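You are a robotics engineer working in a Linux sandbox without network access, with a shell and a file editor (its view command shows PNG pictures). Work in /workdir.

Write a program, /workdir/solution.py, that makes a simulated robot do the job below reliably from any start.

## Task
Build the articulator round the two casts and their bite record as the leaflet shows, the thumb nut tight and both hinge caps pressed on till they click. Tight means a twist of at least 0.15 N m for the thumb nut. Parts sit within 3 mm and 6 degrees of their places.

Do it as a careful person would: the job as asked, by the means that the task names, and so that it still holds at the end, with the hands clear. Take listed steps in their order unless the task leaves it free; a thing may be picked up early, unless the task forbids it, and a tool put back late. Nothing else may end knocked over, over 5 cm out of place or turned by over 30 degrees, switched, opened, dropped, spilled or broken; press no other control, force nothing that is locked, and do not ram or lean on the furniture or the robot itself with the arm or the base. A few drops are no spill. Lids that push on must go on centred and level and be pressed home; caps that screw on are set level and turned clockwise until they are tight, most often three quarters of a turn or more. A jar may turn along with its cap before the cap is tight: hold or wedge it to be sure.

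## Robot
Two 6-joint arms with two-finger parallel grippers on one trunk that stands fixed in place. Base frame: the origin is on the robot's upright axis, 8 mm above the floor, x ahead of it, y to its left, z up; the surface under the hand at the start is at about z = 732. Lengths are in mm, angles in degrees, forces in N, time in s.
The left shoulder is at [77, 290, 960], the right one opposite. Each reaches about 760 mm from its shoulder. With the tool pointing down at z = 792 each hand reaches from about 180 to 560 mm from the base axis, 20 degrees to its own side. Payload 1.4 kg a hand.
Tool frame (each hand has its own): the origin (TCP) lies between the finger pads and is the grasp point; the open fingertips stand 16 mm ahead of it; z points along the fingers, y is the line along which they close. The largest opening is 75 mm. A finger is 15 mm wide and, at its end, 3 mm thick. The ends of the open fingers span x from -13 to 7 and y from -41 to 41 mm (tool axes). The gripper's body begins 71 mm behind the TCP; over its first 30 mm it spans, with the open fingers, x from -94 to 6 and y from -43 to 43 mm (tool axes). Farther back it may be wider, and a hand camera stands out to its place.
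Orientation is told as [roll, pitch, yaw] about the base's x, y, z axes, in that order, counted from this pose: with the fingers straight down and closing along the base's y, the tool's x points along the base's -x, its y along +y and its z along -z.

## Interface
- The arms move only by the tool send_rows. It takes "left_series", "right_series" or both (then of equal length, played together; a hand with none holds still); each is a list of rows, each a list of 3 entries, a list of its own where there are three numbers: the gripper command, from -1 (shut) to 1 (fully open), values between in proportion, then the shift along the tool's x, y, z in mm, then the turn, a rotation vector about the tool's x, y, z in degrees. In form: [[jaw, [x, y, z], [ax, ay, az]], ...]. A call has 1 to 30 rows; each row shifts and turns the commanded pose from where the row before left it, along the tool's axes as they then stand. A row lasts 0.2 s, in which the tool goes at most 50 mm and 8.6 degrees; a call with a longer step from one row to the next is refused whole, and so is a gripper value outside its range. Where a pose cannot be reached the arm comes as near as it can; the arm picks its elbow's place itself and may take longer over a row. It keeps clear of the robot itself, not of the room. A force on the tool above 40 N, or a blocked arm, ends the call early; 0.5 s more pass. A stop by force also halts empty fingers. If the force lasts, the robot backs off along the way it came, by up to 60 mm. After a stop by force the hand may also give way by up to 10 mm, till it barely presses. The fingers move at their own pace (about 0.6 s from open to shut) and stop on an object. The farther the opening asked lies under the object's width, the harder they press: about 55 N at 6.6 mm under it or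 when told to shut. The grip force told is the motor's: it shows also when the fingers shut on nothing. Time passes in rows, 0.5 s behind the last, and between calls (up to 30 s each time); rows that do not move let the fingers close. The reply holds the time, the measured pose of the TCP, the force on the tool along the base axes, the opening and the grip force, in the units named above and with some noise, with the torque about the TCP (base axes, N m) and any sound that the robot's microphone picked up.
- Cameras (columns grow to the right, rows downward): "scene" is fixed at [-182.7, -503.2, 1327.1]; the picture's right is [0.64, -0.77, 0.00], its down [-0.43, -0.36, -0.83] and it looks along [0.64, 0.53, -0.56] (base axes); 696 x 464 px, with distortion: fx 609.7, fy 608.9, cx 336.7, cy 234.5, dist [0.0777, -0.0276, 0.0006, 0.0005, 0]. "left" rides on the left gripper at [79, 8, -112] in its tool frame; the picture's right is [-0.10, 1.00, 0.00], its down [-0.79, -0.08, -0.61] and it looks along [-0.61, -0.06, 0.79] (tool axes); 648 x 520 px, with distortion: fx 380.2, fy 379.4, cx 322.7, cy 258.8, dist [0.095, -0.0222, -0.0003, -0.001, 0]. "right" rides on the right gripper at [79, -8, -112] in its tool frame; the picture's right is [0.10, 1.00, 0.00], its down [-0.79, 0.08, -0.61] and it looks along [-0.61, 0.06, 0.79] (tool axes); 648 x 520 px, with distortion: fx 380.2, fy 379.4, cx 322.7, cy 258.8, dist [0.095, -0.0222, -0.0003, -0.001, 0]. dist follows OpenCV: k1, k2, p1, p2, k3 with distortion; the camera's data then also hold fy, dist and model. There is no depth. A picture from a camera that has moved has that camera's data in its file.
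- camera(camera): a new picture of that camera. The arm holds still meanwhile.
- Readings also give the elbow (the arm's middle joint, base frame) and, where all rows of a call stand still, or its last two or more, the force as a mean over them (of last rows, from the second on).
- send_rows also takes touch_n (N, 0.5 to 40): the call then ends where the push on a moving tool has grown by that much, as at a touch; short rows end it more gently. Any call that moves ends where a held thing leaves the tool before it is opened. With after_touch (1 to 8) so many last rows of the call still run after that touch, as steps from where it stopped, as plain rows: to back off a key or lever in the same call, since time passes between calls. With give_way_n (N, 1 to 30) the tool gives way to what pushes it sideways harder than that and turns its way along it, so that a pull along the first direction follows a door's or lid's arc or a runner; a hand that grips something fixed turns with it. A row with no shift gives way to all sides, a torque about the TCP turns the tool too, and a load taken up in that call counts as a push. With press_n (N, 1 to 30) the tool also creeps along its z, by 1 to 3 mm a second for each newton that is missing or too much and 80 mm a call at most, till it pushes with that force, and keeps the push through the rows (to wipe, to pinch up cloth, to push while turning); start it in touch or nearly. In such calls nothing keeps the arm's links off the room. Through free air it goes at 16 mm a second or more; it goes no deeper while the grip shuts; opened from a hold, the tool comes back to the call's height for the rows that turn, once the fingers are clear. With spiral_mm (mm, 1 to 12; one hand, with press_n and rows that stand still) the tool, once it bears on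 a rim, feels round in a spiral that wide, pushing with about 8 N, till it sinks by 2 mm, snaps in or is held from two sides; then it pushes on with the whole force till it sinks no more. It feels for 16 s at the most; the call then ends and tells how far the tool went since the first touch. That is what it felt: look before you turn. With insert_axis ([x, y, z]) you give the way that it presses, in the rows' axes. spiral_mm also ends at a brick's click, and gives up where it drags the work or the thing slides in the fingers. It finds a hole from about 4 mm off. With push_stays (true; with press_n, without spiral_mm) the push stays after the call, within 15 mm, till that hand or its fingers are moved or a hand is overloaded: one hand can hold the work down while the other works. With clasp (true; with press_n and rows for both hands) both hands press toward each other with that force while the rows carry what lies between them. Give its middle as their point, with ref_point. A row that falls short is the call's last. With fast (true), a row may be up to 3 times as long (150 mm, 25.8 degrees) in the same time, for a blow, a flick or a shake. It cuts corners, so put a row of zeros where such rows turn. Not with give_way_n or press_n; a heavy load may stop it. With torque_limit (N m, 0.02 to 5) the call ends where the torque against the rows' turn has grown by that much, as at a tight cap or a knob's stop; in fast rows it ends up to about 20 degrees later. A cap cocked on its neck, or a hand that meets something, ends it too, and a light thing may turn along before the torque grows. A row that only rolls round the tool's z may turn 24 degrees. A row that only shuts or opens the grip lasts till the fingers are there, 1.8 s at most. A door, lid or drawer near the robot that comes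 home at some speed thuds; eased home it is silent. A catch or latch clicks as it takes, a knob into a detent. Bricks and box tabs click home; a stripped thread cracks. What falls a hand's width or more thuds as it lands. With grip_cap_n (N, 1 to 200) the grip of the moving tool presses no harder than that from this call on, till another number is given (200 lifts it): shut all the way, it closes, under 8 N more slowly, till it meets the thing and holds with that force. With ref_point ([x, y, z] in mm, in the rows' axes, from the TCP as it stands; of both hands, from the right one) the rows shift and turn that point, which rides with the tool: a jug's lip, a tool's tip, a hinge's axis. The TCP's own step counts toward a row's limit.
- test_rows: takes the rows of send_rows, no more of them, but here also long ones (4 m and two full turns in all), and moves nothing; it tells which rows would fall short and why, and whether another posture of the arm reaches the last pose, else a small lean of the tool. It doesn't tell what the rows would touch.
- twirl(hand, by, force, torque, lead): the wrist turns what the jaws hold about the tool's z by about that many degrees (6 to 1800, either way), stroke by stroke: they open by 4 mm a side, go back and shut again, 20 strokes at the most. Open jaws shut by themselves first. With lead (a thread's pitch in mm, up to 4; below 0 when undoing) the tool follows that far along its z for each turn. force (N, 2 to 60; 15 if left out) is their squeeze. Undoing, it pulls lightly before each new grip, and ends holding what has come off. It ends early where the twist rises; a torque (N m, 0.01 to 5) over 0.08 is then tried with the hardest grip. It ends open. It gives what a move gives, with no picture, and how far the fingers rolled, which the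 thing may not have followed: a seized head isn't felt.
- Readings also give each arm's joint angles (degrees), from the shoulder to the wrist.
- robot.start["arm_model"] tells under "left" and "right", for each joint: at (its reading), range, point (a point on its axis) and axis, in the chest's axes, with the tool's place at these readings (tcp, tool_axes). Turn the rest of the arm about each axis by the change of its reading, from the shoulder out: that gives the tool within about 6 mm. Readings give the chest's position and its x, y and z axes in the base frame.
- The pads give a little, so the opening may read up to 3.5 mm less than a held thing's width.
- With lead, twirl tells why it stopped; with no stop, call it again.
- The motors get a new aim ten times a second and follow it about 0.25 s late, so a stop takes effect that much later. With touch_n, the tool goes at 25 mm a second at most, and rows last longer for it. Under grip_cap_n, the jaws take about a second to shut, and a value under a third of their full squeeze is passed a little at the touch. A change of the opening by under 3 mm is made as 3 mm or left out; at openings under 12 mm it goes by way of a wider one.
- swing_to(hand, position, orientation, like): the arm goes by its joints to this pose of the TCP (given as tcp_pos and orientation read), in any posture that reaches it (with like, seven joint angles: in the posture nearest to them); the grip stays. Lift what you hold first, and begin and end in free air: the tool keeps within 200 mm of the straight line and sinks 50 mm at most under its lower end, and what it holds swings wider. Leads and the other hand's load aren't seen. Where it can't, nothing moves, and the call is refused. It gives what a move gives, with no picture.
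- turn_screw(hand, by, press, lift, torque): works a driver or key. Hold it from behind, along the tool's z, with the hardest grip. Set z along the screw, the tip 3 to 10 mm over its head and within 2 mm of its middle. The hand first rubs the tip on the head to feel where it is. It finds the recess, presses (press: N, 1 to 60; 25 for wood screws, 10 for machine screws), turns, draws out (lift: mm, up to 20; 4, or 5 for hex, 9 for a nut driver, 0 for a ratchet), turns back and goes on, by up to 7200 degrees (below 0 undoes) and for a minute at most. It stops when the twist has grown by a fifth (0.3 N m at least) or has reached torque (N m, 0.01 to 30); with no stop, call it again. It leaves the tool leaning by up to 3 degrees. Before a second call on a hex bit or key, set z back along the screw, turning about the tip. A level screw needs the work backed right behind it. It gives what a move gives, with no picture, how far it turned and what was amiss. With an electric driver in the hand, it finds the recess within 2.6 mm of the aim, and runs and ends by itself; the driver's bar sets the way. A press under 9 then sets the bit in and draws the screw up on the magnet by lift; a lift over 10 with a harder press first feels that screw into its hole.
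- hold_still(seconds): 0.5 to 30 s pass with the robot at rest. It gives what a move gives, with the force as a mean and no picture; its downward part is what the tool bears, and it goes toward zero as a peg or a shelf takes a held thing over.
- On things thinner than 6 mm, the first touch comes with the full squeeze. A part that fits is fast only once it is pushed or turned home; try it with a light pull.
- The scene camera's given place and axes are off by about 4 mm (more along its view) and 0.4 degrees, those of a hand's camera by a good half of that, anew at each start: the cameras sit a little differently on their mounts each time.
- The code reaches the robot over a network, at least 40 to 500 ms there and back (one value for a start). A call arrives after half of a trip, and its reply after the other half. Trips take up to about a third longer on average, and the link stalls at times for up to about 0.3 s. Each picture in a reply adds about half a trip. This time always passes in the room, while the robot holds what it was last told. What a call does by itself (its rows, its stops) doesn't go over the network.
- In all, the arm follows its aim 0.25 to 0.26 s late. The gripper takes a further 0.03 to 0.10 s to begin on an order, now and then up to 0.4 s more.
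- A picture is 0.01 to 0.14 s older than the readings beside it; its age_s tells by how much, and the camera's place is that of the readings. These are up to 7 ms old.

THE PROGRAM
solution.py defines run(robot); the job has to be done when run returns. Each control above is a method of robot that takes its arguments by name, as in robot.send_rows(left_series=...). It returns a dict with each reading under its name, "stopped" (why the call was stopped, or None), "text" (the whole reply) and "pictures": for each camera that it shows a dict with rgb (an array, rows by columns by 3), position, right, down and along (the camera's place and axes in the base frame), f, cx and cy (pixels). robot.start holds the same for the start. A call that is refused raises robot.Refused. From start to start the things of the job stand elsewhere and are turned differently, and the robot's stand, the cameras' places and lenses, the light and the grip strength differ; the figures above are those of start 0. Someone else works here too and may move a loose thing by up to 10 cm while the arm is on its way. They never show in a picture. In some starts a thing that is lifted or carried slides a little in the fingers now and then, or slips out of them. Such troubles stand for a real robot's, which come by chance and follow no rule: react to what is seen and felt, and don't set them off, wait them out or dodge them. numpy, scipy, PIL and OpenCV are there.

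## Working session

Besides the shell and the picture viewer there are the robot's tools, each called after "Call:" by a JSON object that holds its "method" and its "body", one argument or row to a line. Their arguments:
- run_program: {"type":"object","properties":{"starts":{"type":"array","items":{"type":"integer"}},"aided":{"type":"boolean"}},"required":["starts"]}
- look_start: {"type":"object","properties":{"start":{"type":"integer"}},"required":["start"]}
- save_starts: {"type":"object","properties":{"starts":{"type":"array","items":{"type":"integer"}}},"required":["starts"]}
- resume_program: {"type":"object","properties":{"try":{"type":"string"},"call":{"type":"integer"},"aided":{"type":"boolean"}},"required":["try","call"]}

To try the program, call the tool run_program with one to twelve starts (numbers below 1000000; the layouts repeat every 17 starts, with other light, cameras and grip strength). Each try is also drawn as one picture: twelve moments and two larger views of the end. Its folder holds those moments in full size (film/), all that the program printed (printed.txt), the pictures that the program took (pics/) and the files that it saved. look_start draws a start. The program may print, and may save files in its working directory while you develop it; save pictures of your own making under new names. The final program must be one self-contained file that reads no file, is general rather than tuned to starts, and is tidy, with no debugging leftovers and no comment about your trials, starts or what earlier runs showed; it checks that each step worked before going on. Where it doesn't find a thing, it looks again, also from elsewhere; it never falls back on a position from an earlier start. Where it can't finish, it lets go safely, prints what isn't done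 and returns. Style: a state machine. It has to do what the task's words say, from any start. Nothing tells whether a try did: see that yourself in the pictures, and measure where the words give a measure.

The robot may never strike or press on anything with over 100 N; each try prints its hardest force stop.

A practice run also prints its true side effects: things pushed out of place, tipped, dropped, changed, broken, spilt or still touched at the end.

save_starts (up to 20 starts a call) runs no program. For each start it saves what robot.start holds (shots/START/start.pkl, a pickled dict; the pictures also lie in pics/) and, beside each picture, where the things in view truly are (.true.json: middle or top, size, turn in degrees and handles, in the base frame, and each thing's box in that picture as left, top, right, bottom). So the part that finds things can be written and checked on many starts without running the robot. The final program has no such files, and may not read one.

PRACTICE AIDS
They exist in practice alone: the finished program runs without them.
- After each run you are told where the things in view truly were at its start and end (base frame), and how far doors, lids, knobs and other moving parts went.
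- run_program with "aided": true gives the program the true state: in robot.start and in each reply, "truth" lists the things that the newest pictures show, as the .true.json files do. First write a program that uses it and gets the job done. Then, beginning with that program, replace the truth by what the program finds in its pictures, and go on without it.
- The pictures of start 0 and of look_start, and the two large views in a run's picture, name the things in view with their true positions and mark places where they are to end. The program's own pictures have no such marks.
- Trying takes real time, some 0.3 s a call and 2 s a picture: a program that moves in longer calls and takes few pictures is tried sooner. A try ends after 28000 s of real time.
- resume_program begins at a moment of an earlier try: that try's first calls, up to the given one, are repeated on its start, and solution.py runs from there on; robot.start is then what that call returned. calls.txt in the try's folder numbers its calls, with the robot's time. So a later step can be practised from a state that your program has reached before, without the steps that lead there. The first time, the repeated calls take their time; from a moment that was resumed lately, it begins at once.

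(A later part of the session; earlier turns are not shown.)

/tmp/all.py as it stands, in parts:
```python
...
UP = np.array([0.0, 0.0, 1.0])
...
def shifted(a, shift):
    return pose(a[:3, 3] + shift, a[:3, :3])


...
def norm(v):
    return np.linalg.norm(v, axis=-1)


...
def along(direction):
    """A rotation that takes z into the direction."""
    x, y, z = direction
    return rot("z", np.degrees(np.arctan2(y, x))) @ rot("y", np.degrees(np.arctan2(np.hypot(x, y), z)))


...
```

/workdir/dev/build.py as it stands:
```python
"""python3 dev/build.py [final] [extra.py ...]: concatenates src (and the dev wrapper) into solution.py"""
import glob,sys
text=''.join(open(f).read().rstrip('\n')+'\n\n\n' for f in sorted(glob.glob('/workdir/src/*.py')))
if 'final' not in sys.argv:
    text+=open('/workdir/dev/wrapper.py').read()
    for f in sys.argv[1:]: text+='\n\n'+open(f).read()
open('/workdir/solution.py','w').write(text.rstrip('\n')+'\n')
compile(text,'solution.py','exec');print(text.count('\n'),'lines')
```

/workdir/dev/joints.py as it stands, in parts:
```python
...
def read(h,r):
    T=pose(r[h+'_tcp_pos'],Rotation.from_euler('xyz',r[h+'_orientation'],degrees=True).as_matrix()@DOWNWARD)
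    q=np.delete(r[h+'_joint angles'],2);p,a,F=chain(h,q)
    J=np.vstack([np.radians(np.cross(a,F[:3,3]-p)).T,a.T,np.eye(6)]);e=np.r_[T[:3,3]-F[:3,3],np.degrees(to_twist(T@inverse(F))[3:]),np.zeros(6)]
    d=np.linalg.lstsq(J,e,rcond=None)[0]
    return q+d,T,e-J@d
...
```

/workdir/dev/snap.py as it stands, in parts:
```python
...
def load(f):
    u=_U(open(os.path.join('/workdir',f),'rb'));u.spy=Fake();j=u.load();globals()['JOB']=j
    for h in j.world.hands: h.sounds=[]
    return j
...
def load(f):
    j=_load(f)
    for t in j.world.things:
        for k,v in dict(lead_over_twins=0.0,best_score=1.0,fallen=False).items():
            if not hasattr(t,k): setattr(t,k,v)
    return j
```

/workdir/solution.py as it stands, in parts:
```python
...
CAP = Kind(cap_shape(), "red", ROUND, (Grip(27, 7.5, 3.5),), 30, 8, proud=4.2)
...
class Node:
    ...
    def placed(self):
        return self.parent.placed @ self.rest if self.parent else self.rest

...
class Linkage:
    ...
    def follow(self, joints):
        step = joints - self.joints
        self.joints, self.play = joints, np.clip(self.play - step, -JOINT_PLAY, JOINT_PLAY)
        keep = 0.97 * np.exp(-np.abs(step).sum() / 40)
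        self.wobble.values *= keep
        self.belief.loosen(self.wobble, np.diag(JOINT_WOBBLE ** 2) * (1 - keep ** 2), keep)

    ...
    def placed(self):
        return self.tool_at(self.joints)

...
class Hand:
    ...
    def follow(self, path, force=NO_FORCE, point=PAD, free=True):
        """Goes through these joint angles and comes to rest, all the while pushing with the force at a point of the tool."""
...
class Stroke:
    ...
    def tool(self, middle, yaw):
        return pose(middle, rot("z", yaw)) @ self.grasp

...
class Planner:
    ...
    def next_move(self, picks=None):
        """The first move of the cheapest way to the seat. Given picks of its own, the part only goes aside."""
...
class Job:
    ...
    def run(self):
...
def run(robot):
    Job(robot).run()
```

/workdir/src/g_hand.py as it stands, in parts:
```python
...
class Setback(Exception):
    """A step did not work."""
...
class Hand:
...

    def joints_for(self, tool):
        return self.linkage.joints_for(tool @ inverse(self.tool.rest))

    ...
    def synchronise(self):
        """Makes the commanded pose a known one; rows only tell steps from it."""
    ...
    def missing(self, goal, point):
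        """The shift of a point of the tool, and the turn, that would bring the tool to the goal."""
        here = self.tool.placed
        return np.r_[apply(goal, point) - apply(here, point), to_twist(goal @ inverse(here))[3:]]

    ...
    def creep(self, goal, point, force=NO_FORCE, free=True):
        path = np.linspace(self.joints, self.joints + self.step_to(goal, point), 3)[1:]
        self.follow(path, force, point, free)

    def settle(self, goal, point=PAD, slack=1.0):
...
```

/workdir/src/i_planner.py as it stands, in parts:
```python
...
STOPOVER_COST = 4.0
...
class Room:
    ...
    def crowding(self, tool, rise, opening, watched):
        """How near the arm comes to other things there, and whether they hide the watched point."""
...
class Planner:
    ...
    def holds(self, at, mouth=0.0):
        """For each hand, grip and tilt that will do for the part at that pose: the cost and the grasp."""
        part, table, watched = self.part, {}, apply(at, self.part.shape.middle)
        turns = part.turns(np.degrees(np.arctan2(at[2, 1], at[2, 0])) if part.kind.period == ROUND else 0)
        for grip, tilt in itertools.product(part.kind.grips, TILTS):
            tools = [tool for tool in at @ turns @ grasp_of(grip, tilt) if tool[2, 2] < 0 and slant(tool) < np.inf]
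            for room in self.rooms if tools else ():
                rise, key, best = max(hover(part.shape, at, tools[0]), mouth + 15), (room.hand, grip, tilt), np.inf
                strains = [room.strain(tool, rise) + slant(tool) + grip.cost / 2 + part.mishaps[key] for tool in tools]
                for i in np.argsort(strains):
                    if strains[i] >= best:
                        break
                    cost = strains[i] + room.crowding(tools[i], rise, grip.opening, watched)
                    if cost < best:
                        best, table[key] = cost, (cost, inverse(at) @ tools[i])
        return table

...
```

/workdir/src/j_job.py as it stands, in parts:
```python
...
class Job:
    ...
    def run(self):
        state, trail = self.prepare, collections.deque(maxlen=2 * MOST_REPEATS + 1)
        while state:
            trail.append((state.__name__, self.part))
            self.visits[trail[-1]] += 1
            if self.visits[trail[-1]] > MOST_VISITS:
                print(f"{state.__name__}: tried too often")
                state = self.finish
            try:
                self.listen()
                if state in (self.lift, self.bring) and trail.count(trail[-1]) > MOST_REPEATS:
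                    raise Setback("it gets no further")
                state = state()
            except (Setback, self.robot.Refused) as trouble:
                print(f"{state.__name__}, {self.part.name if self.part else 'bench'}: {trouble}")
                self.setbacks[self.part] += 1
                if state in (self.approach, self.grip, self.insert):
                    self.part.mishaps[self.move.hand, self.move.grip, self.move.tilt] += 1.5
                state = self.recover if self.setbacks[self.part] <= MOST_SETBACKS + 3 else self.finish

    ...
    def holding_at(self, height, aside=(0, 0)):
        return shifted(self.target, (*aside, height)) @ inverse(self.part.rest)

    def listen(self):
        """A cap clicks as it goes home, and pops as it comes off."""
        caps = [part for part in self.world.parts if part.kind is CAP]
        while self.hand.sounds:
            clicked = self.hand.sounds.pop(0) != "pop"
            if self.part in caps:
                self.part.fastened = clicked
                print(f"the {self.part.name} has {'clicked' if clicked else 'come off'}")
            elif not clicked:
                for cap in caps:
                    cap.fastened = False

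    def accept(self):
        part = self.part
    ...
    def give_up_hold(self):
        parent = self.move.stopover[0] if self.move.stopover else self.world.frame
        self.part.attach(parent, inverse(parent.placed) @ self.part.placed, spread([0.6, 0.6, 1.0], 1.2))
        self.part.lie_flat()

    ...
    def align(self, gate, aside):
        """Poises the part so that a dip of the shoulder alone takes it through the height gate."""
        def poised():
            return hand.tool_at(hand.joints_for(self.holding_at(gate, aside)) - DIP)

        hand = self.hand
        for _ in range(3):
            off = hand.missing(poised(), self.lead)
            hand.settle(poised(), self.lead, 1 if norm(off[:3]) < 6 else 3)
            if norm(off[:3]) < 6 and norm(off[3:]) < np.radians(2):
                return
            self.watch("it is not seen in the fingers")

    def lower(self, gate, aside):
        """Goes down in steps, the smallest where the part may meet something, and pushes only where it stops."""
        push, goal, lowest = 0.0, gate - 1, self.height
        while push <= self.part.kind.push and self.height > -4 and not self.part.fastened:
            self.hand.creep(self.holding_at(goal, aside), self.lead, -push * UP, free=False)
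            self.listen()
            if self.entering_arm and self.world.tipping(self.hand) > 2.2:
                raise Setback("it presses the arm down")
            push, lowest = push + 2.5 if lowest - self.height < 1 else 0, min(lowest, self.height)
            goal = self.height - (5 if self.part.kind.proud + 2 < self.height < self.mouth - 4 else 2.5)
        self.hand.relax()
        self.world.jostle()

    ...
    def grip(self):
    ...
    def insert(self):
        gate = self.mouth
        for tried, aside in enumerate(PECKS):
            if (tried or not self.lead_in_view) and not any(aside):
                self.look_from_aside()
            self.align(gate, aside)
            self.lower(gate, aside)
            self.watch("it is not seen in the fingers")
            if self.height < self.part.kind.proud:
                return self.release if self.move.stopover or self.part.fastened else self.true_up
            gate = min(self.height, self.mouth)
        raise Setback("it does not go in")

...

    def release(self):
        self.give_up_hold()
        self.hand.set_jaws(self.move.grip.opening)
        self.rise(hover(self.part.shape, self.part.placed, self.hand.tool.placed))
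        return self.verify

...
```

```bash
cd /workdir && cat dev/ed.py && cat > /tmp/e.py <<'E'
def sub(path, old, new):
    path='/workdir/src/'+path; s=open(path).read(); assert s.count(old)==1,(path,old,s.count(old)); open(path,'w').write(s.replace(old,new))
J='j_job.py'
sub(J,'''                self.listen()
                if state in (self.lift, self.bring)''','''                if self.has_clicked() and self.held:
                    state = self.release
                if state in (self.lift, self.bring)''')
sub(J,'''    def listen(self):
        """A cap clicks as it goes home, and pops as it comes off."""''','''    def has_clicked(self):
        """A cap clicks as it goes home, and pops as it comes off. Once home, it would lift its post along."""''')
sub(J,'''                for cap in caps:
                    cap.fastened = False
''','''                for cap in caps:
                    cap.fastened = False
        return self.part in caps and self.part.fastened
''')
sub(J,'''        for _ in range(3):
            off = hand.missing(poised(), self.lead)
            hand.settle(poised(), self.lead, 1 if norm(off[:3]) < 6 else 3)
            if norm(off[:3]) < 6 and norm(off[3:]) < np.radians(2):
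''','''        for _ in range(3):
            if hand.overreaches(self.holding_at(gate)) and not self.move.stopover:
                raise Setback("the arm has no reach to spare there")
            off = hand.missing(poised(), self.lead)
            hand.settle(poised(), self.lead, 1 if norm(off[:3]) < 6 else 3)
            if self.has_clicked() or (norm(off[:3]) < 6 and norm(off[3:]) < np.radians(2)):
''')
sub(J,'''self.height > -4 and not self.part.fastened:
            self.hand.creep(self.holding_at(goal, aside), self.lead, -push * UP, free=False)
            self.listen()
''','''self.height > -4 and not self.has_clicked():
            self.hand.creep(self.holding_at(goal, aside), self.lead, -push * UP, free=False)
''')
sub(J,'''            if self.height < self.part.kind.proud:
                return self.release if''','''            if self.has_clicked() or self.height < self.part.kind.proud:
                return self.release if''')
sub(J,'''    def release(self):
        self.give_up_hold()
''','''    def release(self):
        self.give_up_hold()
        self.hand.synchronise()
''')
sub(J,'''            self.listen()
            if self.part.fastened:
                break
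''','''            if self.has_clicked():
                break
''')
sub('g_hand.py','''    def joints_for(self, tool):
''','''    def overreaches(self, tool):
        """With its elbow nearly straight, the arm can't be steered finely."""
        return self.joints_for(tool)[2] < 31

    def joints_for(self, tool):
''')
sub('i_planner.py','''                    cost = strains[i] + room.crowding(tools[i], rise, grip.opening, watched)
''','''                    cost = strains[i] + room.crowding(tools[i], rise, grip.opening, watched)
                    if mouth and room.hand.overreaches(shifted(tools[i], (mouth + 15) * UP)):
                        cost += 2 * STOPOVER_COST
''')
E
python3 /tmp/e.py && diff -r bak/src_r src; grep -n "listen" src/*.py dev/build.py dev/log*.py 2>/dev/null; grep -n "^[A-Z_]* = Kind" -A1 src/c_parts.py | cut -c1-170; cat dev/snap.py; ls runs/063_start6021 | head -30
```

```text
def _path(p): return '/workdir/'+(p if '/' in p else 'src/'+p)+('' if p.endswith('.py') else '.py')
def sub(p,a,b):
    s=open(_path(p)).read()
    if s.count(a)!=1: return print('EDIT FAILED',p,s.count(a),a[:70])
    open(_path(p),'w').write(s.replace(a,b))
def between(p,a,b,new):
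    """replaces from a up to (not including) b; b None = end of file"""
    s=open(_path(p)).read()
    if s.count(a)!=1 or (b and b not in s[s.index(a)+1:]): return print('EDIT FAILED',p,s.count(a),a[:70])
    i=s.index(a);j=s.index(b,i+1) if b else len(s)
    open(_path(p),'w').write(s[:i]+new+s[j:])
diff -r bak/src_r/g_hand.py src/g_hand.py
60a61,64
>     def overreaches(self, tool):
>         """With its elbow nearly straight, the arm can't be steered finely."""
>         return self.joints_for(tool)[2] < 31
> 
diff -r bak/src_r/i_planner.py src/i_planner.py
290a291,292
>                     if mouth and room.hand.overreaches(shifted(tools[i], (mouth + 15) * UP)):
>                         cost += 2 * STOPOVER_COST
diff -r bak/src_r/j_job.py src/j_job.py
42c42,43
<                 self.listen()
---
>                 if self.has_clicked() and self.held:
>                     state = self.release
118,119c119,120
<     def listen(self):
<         """A cap clicks as it goes home, and pops as it comes off."""
---
>     def has_clicked(self):
>         """A cap clicks as it goes home, and pops as it comes off. Once home, it would lift its post along."""
128a130
>         return self.part in caps and self.part.fastened
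245a248,249
>             if hand.overreaches(self.holding_at(gate)) and not self.move.stopover:
>                 raise Setback("the arm has no reach to spare there")
248c252
<             if norm(off[:3]) < 6 and norm(off[3:]) < np.radians(2):
---
>             if self.has_clicked() or (norm(off[:3]) < 6 and norm(off[3:]) < np.radians(2)):
255c259
<         while push <= self.part.kind.push and self.height > -4 and not self.part.fastened:
---
>         while push <= self.part.kind.push and self.height > -4 and not self.has_clicked():
257d260
<             self.listen()
456c459
<             if self.height < self.part.kind.proud:
---
>             if self.has_clicked() or self.height < self.part.kind.proud:
473a477
>         self.hand.synchronise()
594,595c598
<             self.listen()
<             if self.part.fastened:
---
>             if self.has_clicked():
178:FRAME = Kind(frame_shape(), "black")
179:LEAFLET = Kind(leaflet_shape(), twins=(upright(0, 100.5, 0, 0), upright(0, -100.5, 0, 0)))
180:STAND = Kind(Shape(3, "wood").prism(rectangle(-25, 25, 75), 0.2, 30, 1.5), "wood", 180)
181:INCISAL_TABLE = Kind(incisal_table_shape(), "ivory", ROUND, (Grip(30, 14.5, 10),), mouth=7)
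182:PLATE = Kind(plate_shape(), "blue", 180, (Grip(54, 14, 10.5), Grip(54, 14, 10.5, yaw=90, cost=0.3)),
183-             twins=(upright(0, 0, 0, 90),))
184:LOWER_CAST = Kind(lower_cast_shape(), "yellow", 360, both_ways(Grip(58, 16, 11, x=7), Grip(57, 16, 11, yaw=90, cost=1)), 35)
185:RECORD = Kind(record_shape(), "purple", 360, both_ways(Grip(48, 5.5, 2.2, yaw=90), Grip(59, 5.5, 2.2, x=8, cost=1)),
186-              15, 3.5, proud=1.8, play=np.inf, reversible=True)
187:UPPER_CAST = Kind(upper_cast_shape(), "green", 360, both_ways(Grip(58, 26, 20, x=7), Grip(57, 26, 20, yaw=90, cost=1)),
188-                  35, 3.5, proud=1.8, play=np.inf)
189:POST = Kind(post_shape(), None, 180, (Grip(18, 78, 72), Grip(22, 78, 72, yaw=90)), 40, 20, proud=8)
190:ARM = Kind(arm_shape(), None, 360, both_ways(Grip(26, 6, 2.5, x=19)), 50, 24, (10, 0, 0), 3.2, reversible=True)
191:NUT = Kind(nut_shape(), "brass", ROUND, (Grip(24, 7, 3),), 35, 12, proud=8.5, reversible=True)
192:CAP = Kind(cap_shape(), "red", ROUND, (Grip(27, 7.5, 3.5),), 30, 8, proud=4.2)
193:PIN = Kind(pin_shape(), None, ROUND, (Grip(18, 104, 97),), 35, 88, proud=5, push=2.5)
194-
"""from snap import * ; job=load('runs/X/s....pkl')"""
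import sys,os,glob,json,re,pickle,time
os.environ['OPENBLAS_NUM_THREADS']='1'
text=''.join(open(f).read()+'\n' for f in sorted(glob.glob('/workdir/'+os.environ.get('SRC','src')+'/*.py')))+open('/workdir/dev/wrapper.py').read()
open('/tmp/all.py','w').write(text);exec(compile(text,'/tmp/all.py','exec'))
def pic(f):
    d=json.load(open(f[:-3]+'json'));d['rgb']=cv2.imread(f)[...,::-1];return d
class Fake:
    Refused=RuntimeError;pics=0;clock=0;truth=[];n=0
    def camera(s,camera): return {'pictures':{camera:pic(s.file)}}
def load(f):
    u=_U(open(os.path.join('/workdir',f),'rb'));u.spy=Fake();j=u.load();globals()['JOB']=j
    for h in j.world.hands: h.sounds=[]
    return j
_load=load
def load(f):
    j=_load(f)
    for t in j.world.things:
        for k,v in dict(lead_over_twins=0.0,best_score=1.0,fallen=False).items():
            if not hasattr(t,k): setattr(t,k,v)
    return j
calls.pkl
calls.txt
film
film.png
log.txt
pics
printed.txt
s0037_choose.pkl
s0046_lift.pkl
s0052_insert.pkl
s0066_choose.pkl
s0077_lift.pkl
s0083_insert.pkl
s0102_choose.pkl
s0111_lift.pkl
s0117_insert.pkl
s0142_choose.pkl
s0152_lift.pkl
s0158_insert.pkl
s0174_choose.pkl
s0185_lift.pkl
s0188_recover.pkl
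s0191_choose.pkl
s0191_search.pkl
s0219_choose.pkl
s0236_choose.pkl
s0246_lift.pkl
s0252_insert.pkl
s0272_choose.pkl
s0276_recover.pkl
```

```bash
cd /workdir && cat > /tmp/t.py <<'E'
from snap import *
import snap, types
caps=[]
for f in sorted(glob.glob('/workdir/runs/06[3]_*/s*_insert.pkl')+glob.glob('/workdir/runs/05[789]_*/s*_insert.pkl')):
    try: j=load(f)
    except Exception as e: print('skip',f,e); continue
    e=j.hand.joints_for(j.holding_at(j.mouth))[2]
    if e<40: print(f[14:],j.part.name,round(e),bool(j.move.stopover))
    if j.part.kind is CAP and '063' in f and not j.move.stopover: caps.append(f)
print(len(caps))
for mode in ('plain','setback','overreach'):
    j=load(caps[0]); h=j.hand; events=[]
    def send(commands,h=h):
        h.command=np.array(commands[-1]); h.linkage.follow(h.command-h.load)
        events.append((round(h.tool.placed[2,3]),h.opening))
        if len(events)==1 and mode!='overreach': h.sounds.append('click')
    h.send=send
    def watch(c):
        if mode=='setback': raise Setback(c)
    j.watch=watch; j.look_from_aside=lambda: []
    def verify(): print('verify',events,j.held,j.part.fastened)
    def recover(): print('recover',events)
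    j.verify=verify; j.recover=recover; j.prepare=types.MethodType(getattr(Job.insert,'__wrapped__',Job.insert),j)
    if mode=='overreach': h.overreaches=lambda t: True
    print('--',mode); j.run()
E
cd /tmp && timeout 200 /workdir/dev/py /tmp/t.py 2>&1 | tail -40; cd /workdir; python3 dev/build.py final; awk 'length>130' solution.py | wc -l; python3 -m pyflakes solution.py 2>&1 | head
```

```text
057_start5001/s0274_insert.pkl right post 39 False
8
-- plain
the left cap has clicked
verify [(897, 0.0), (897, 0.0), (897, 43.0), (934, 43.0)] None True
-- setback
the left cap has clicked
insert, left cap: it is not seen in the fingers
verify [(897, 0.0), (897, 0.0), (897, 43.0), (934, 43.0)] None True
-- overreach
insert, left cap: the arm has no reach to spare there
recover []
2815 lines
0
python3.13: No module named pyflakes
```

```bash
cd /workdir && cat > /tmp/t2.py <<'E'
from snap import *
for f in sorted(glob.glob('/workdir/runs/063_start6022/s*_choose.pkl')):
    j=load(f); p=j.due
    if p is None or not p.found or p.set_on: continue
    m=Planner(j.world,p).next_move()
    print(f[-16:],p.name,m and (m.hand.name,m.tilt,round(m.cost,1),bool(m.stopover)))
E
cd /tmp && timeout 150 /workdir/dev/py /tmp/t2.py > /tmp/new.txt 2>&1; SRC=bak/src_r timeout 150 /workdir/dev/py /tmp/t2.py > /tmp/old.txt 2>&1; cat /tmp/new.txt; diff /tmp/old.txt /tmp/new.txt && echo same; cd /workdir; cp -r src bak/src_s; cp solution.py bak/solution_final_s.py; md5sum solution.py
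```

```text
s0037_choose.pkl incisal table ('left', 44, np.float64(1.9), False)
s0078_choose.pkl mounting plate ('left', 12, np.float64(0.3), False)
s0108_choose.pkl lower cast ('left', 12, np.float64(2.2), False)
s0144_choose.pkl bite record ('left', 12, np.float64(1.2), False)
s0184_choose.pkl upper cast ('left', 12, np.float64(0.7), False)
s0216_choose.pkl left post ('right', 36, np.float64(6.7), True)
s0255_choose.pkl left post ('left', 24, np.float64(1.0), False)
s0305_choose.pkl right post ('right', 36, np.float64(1.8), False)
s0347_choose.pkl arm ('left', 24, np.float64(1.9), False)
s0381_choose.pkl thumb nut ('right', 36, np.float64(1.7), False)
s0635_choose.pkl left cap ('right', 49, np.float64(3.8), False)
s0709_choose.pkl right cap ('right', 44, np.float64(1.9), False)
s0766_choose.pkl incisal pin ('right', 36, np.float64(1.0), False)
same
46c3f374b125aea873f6a89d4f5dbca9  solution.py
```

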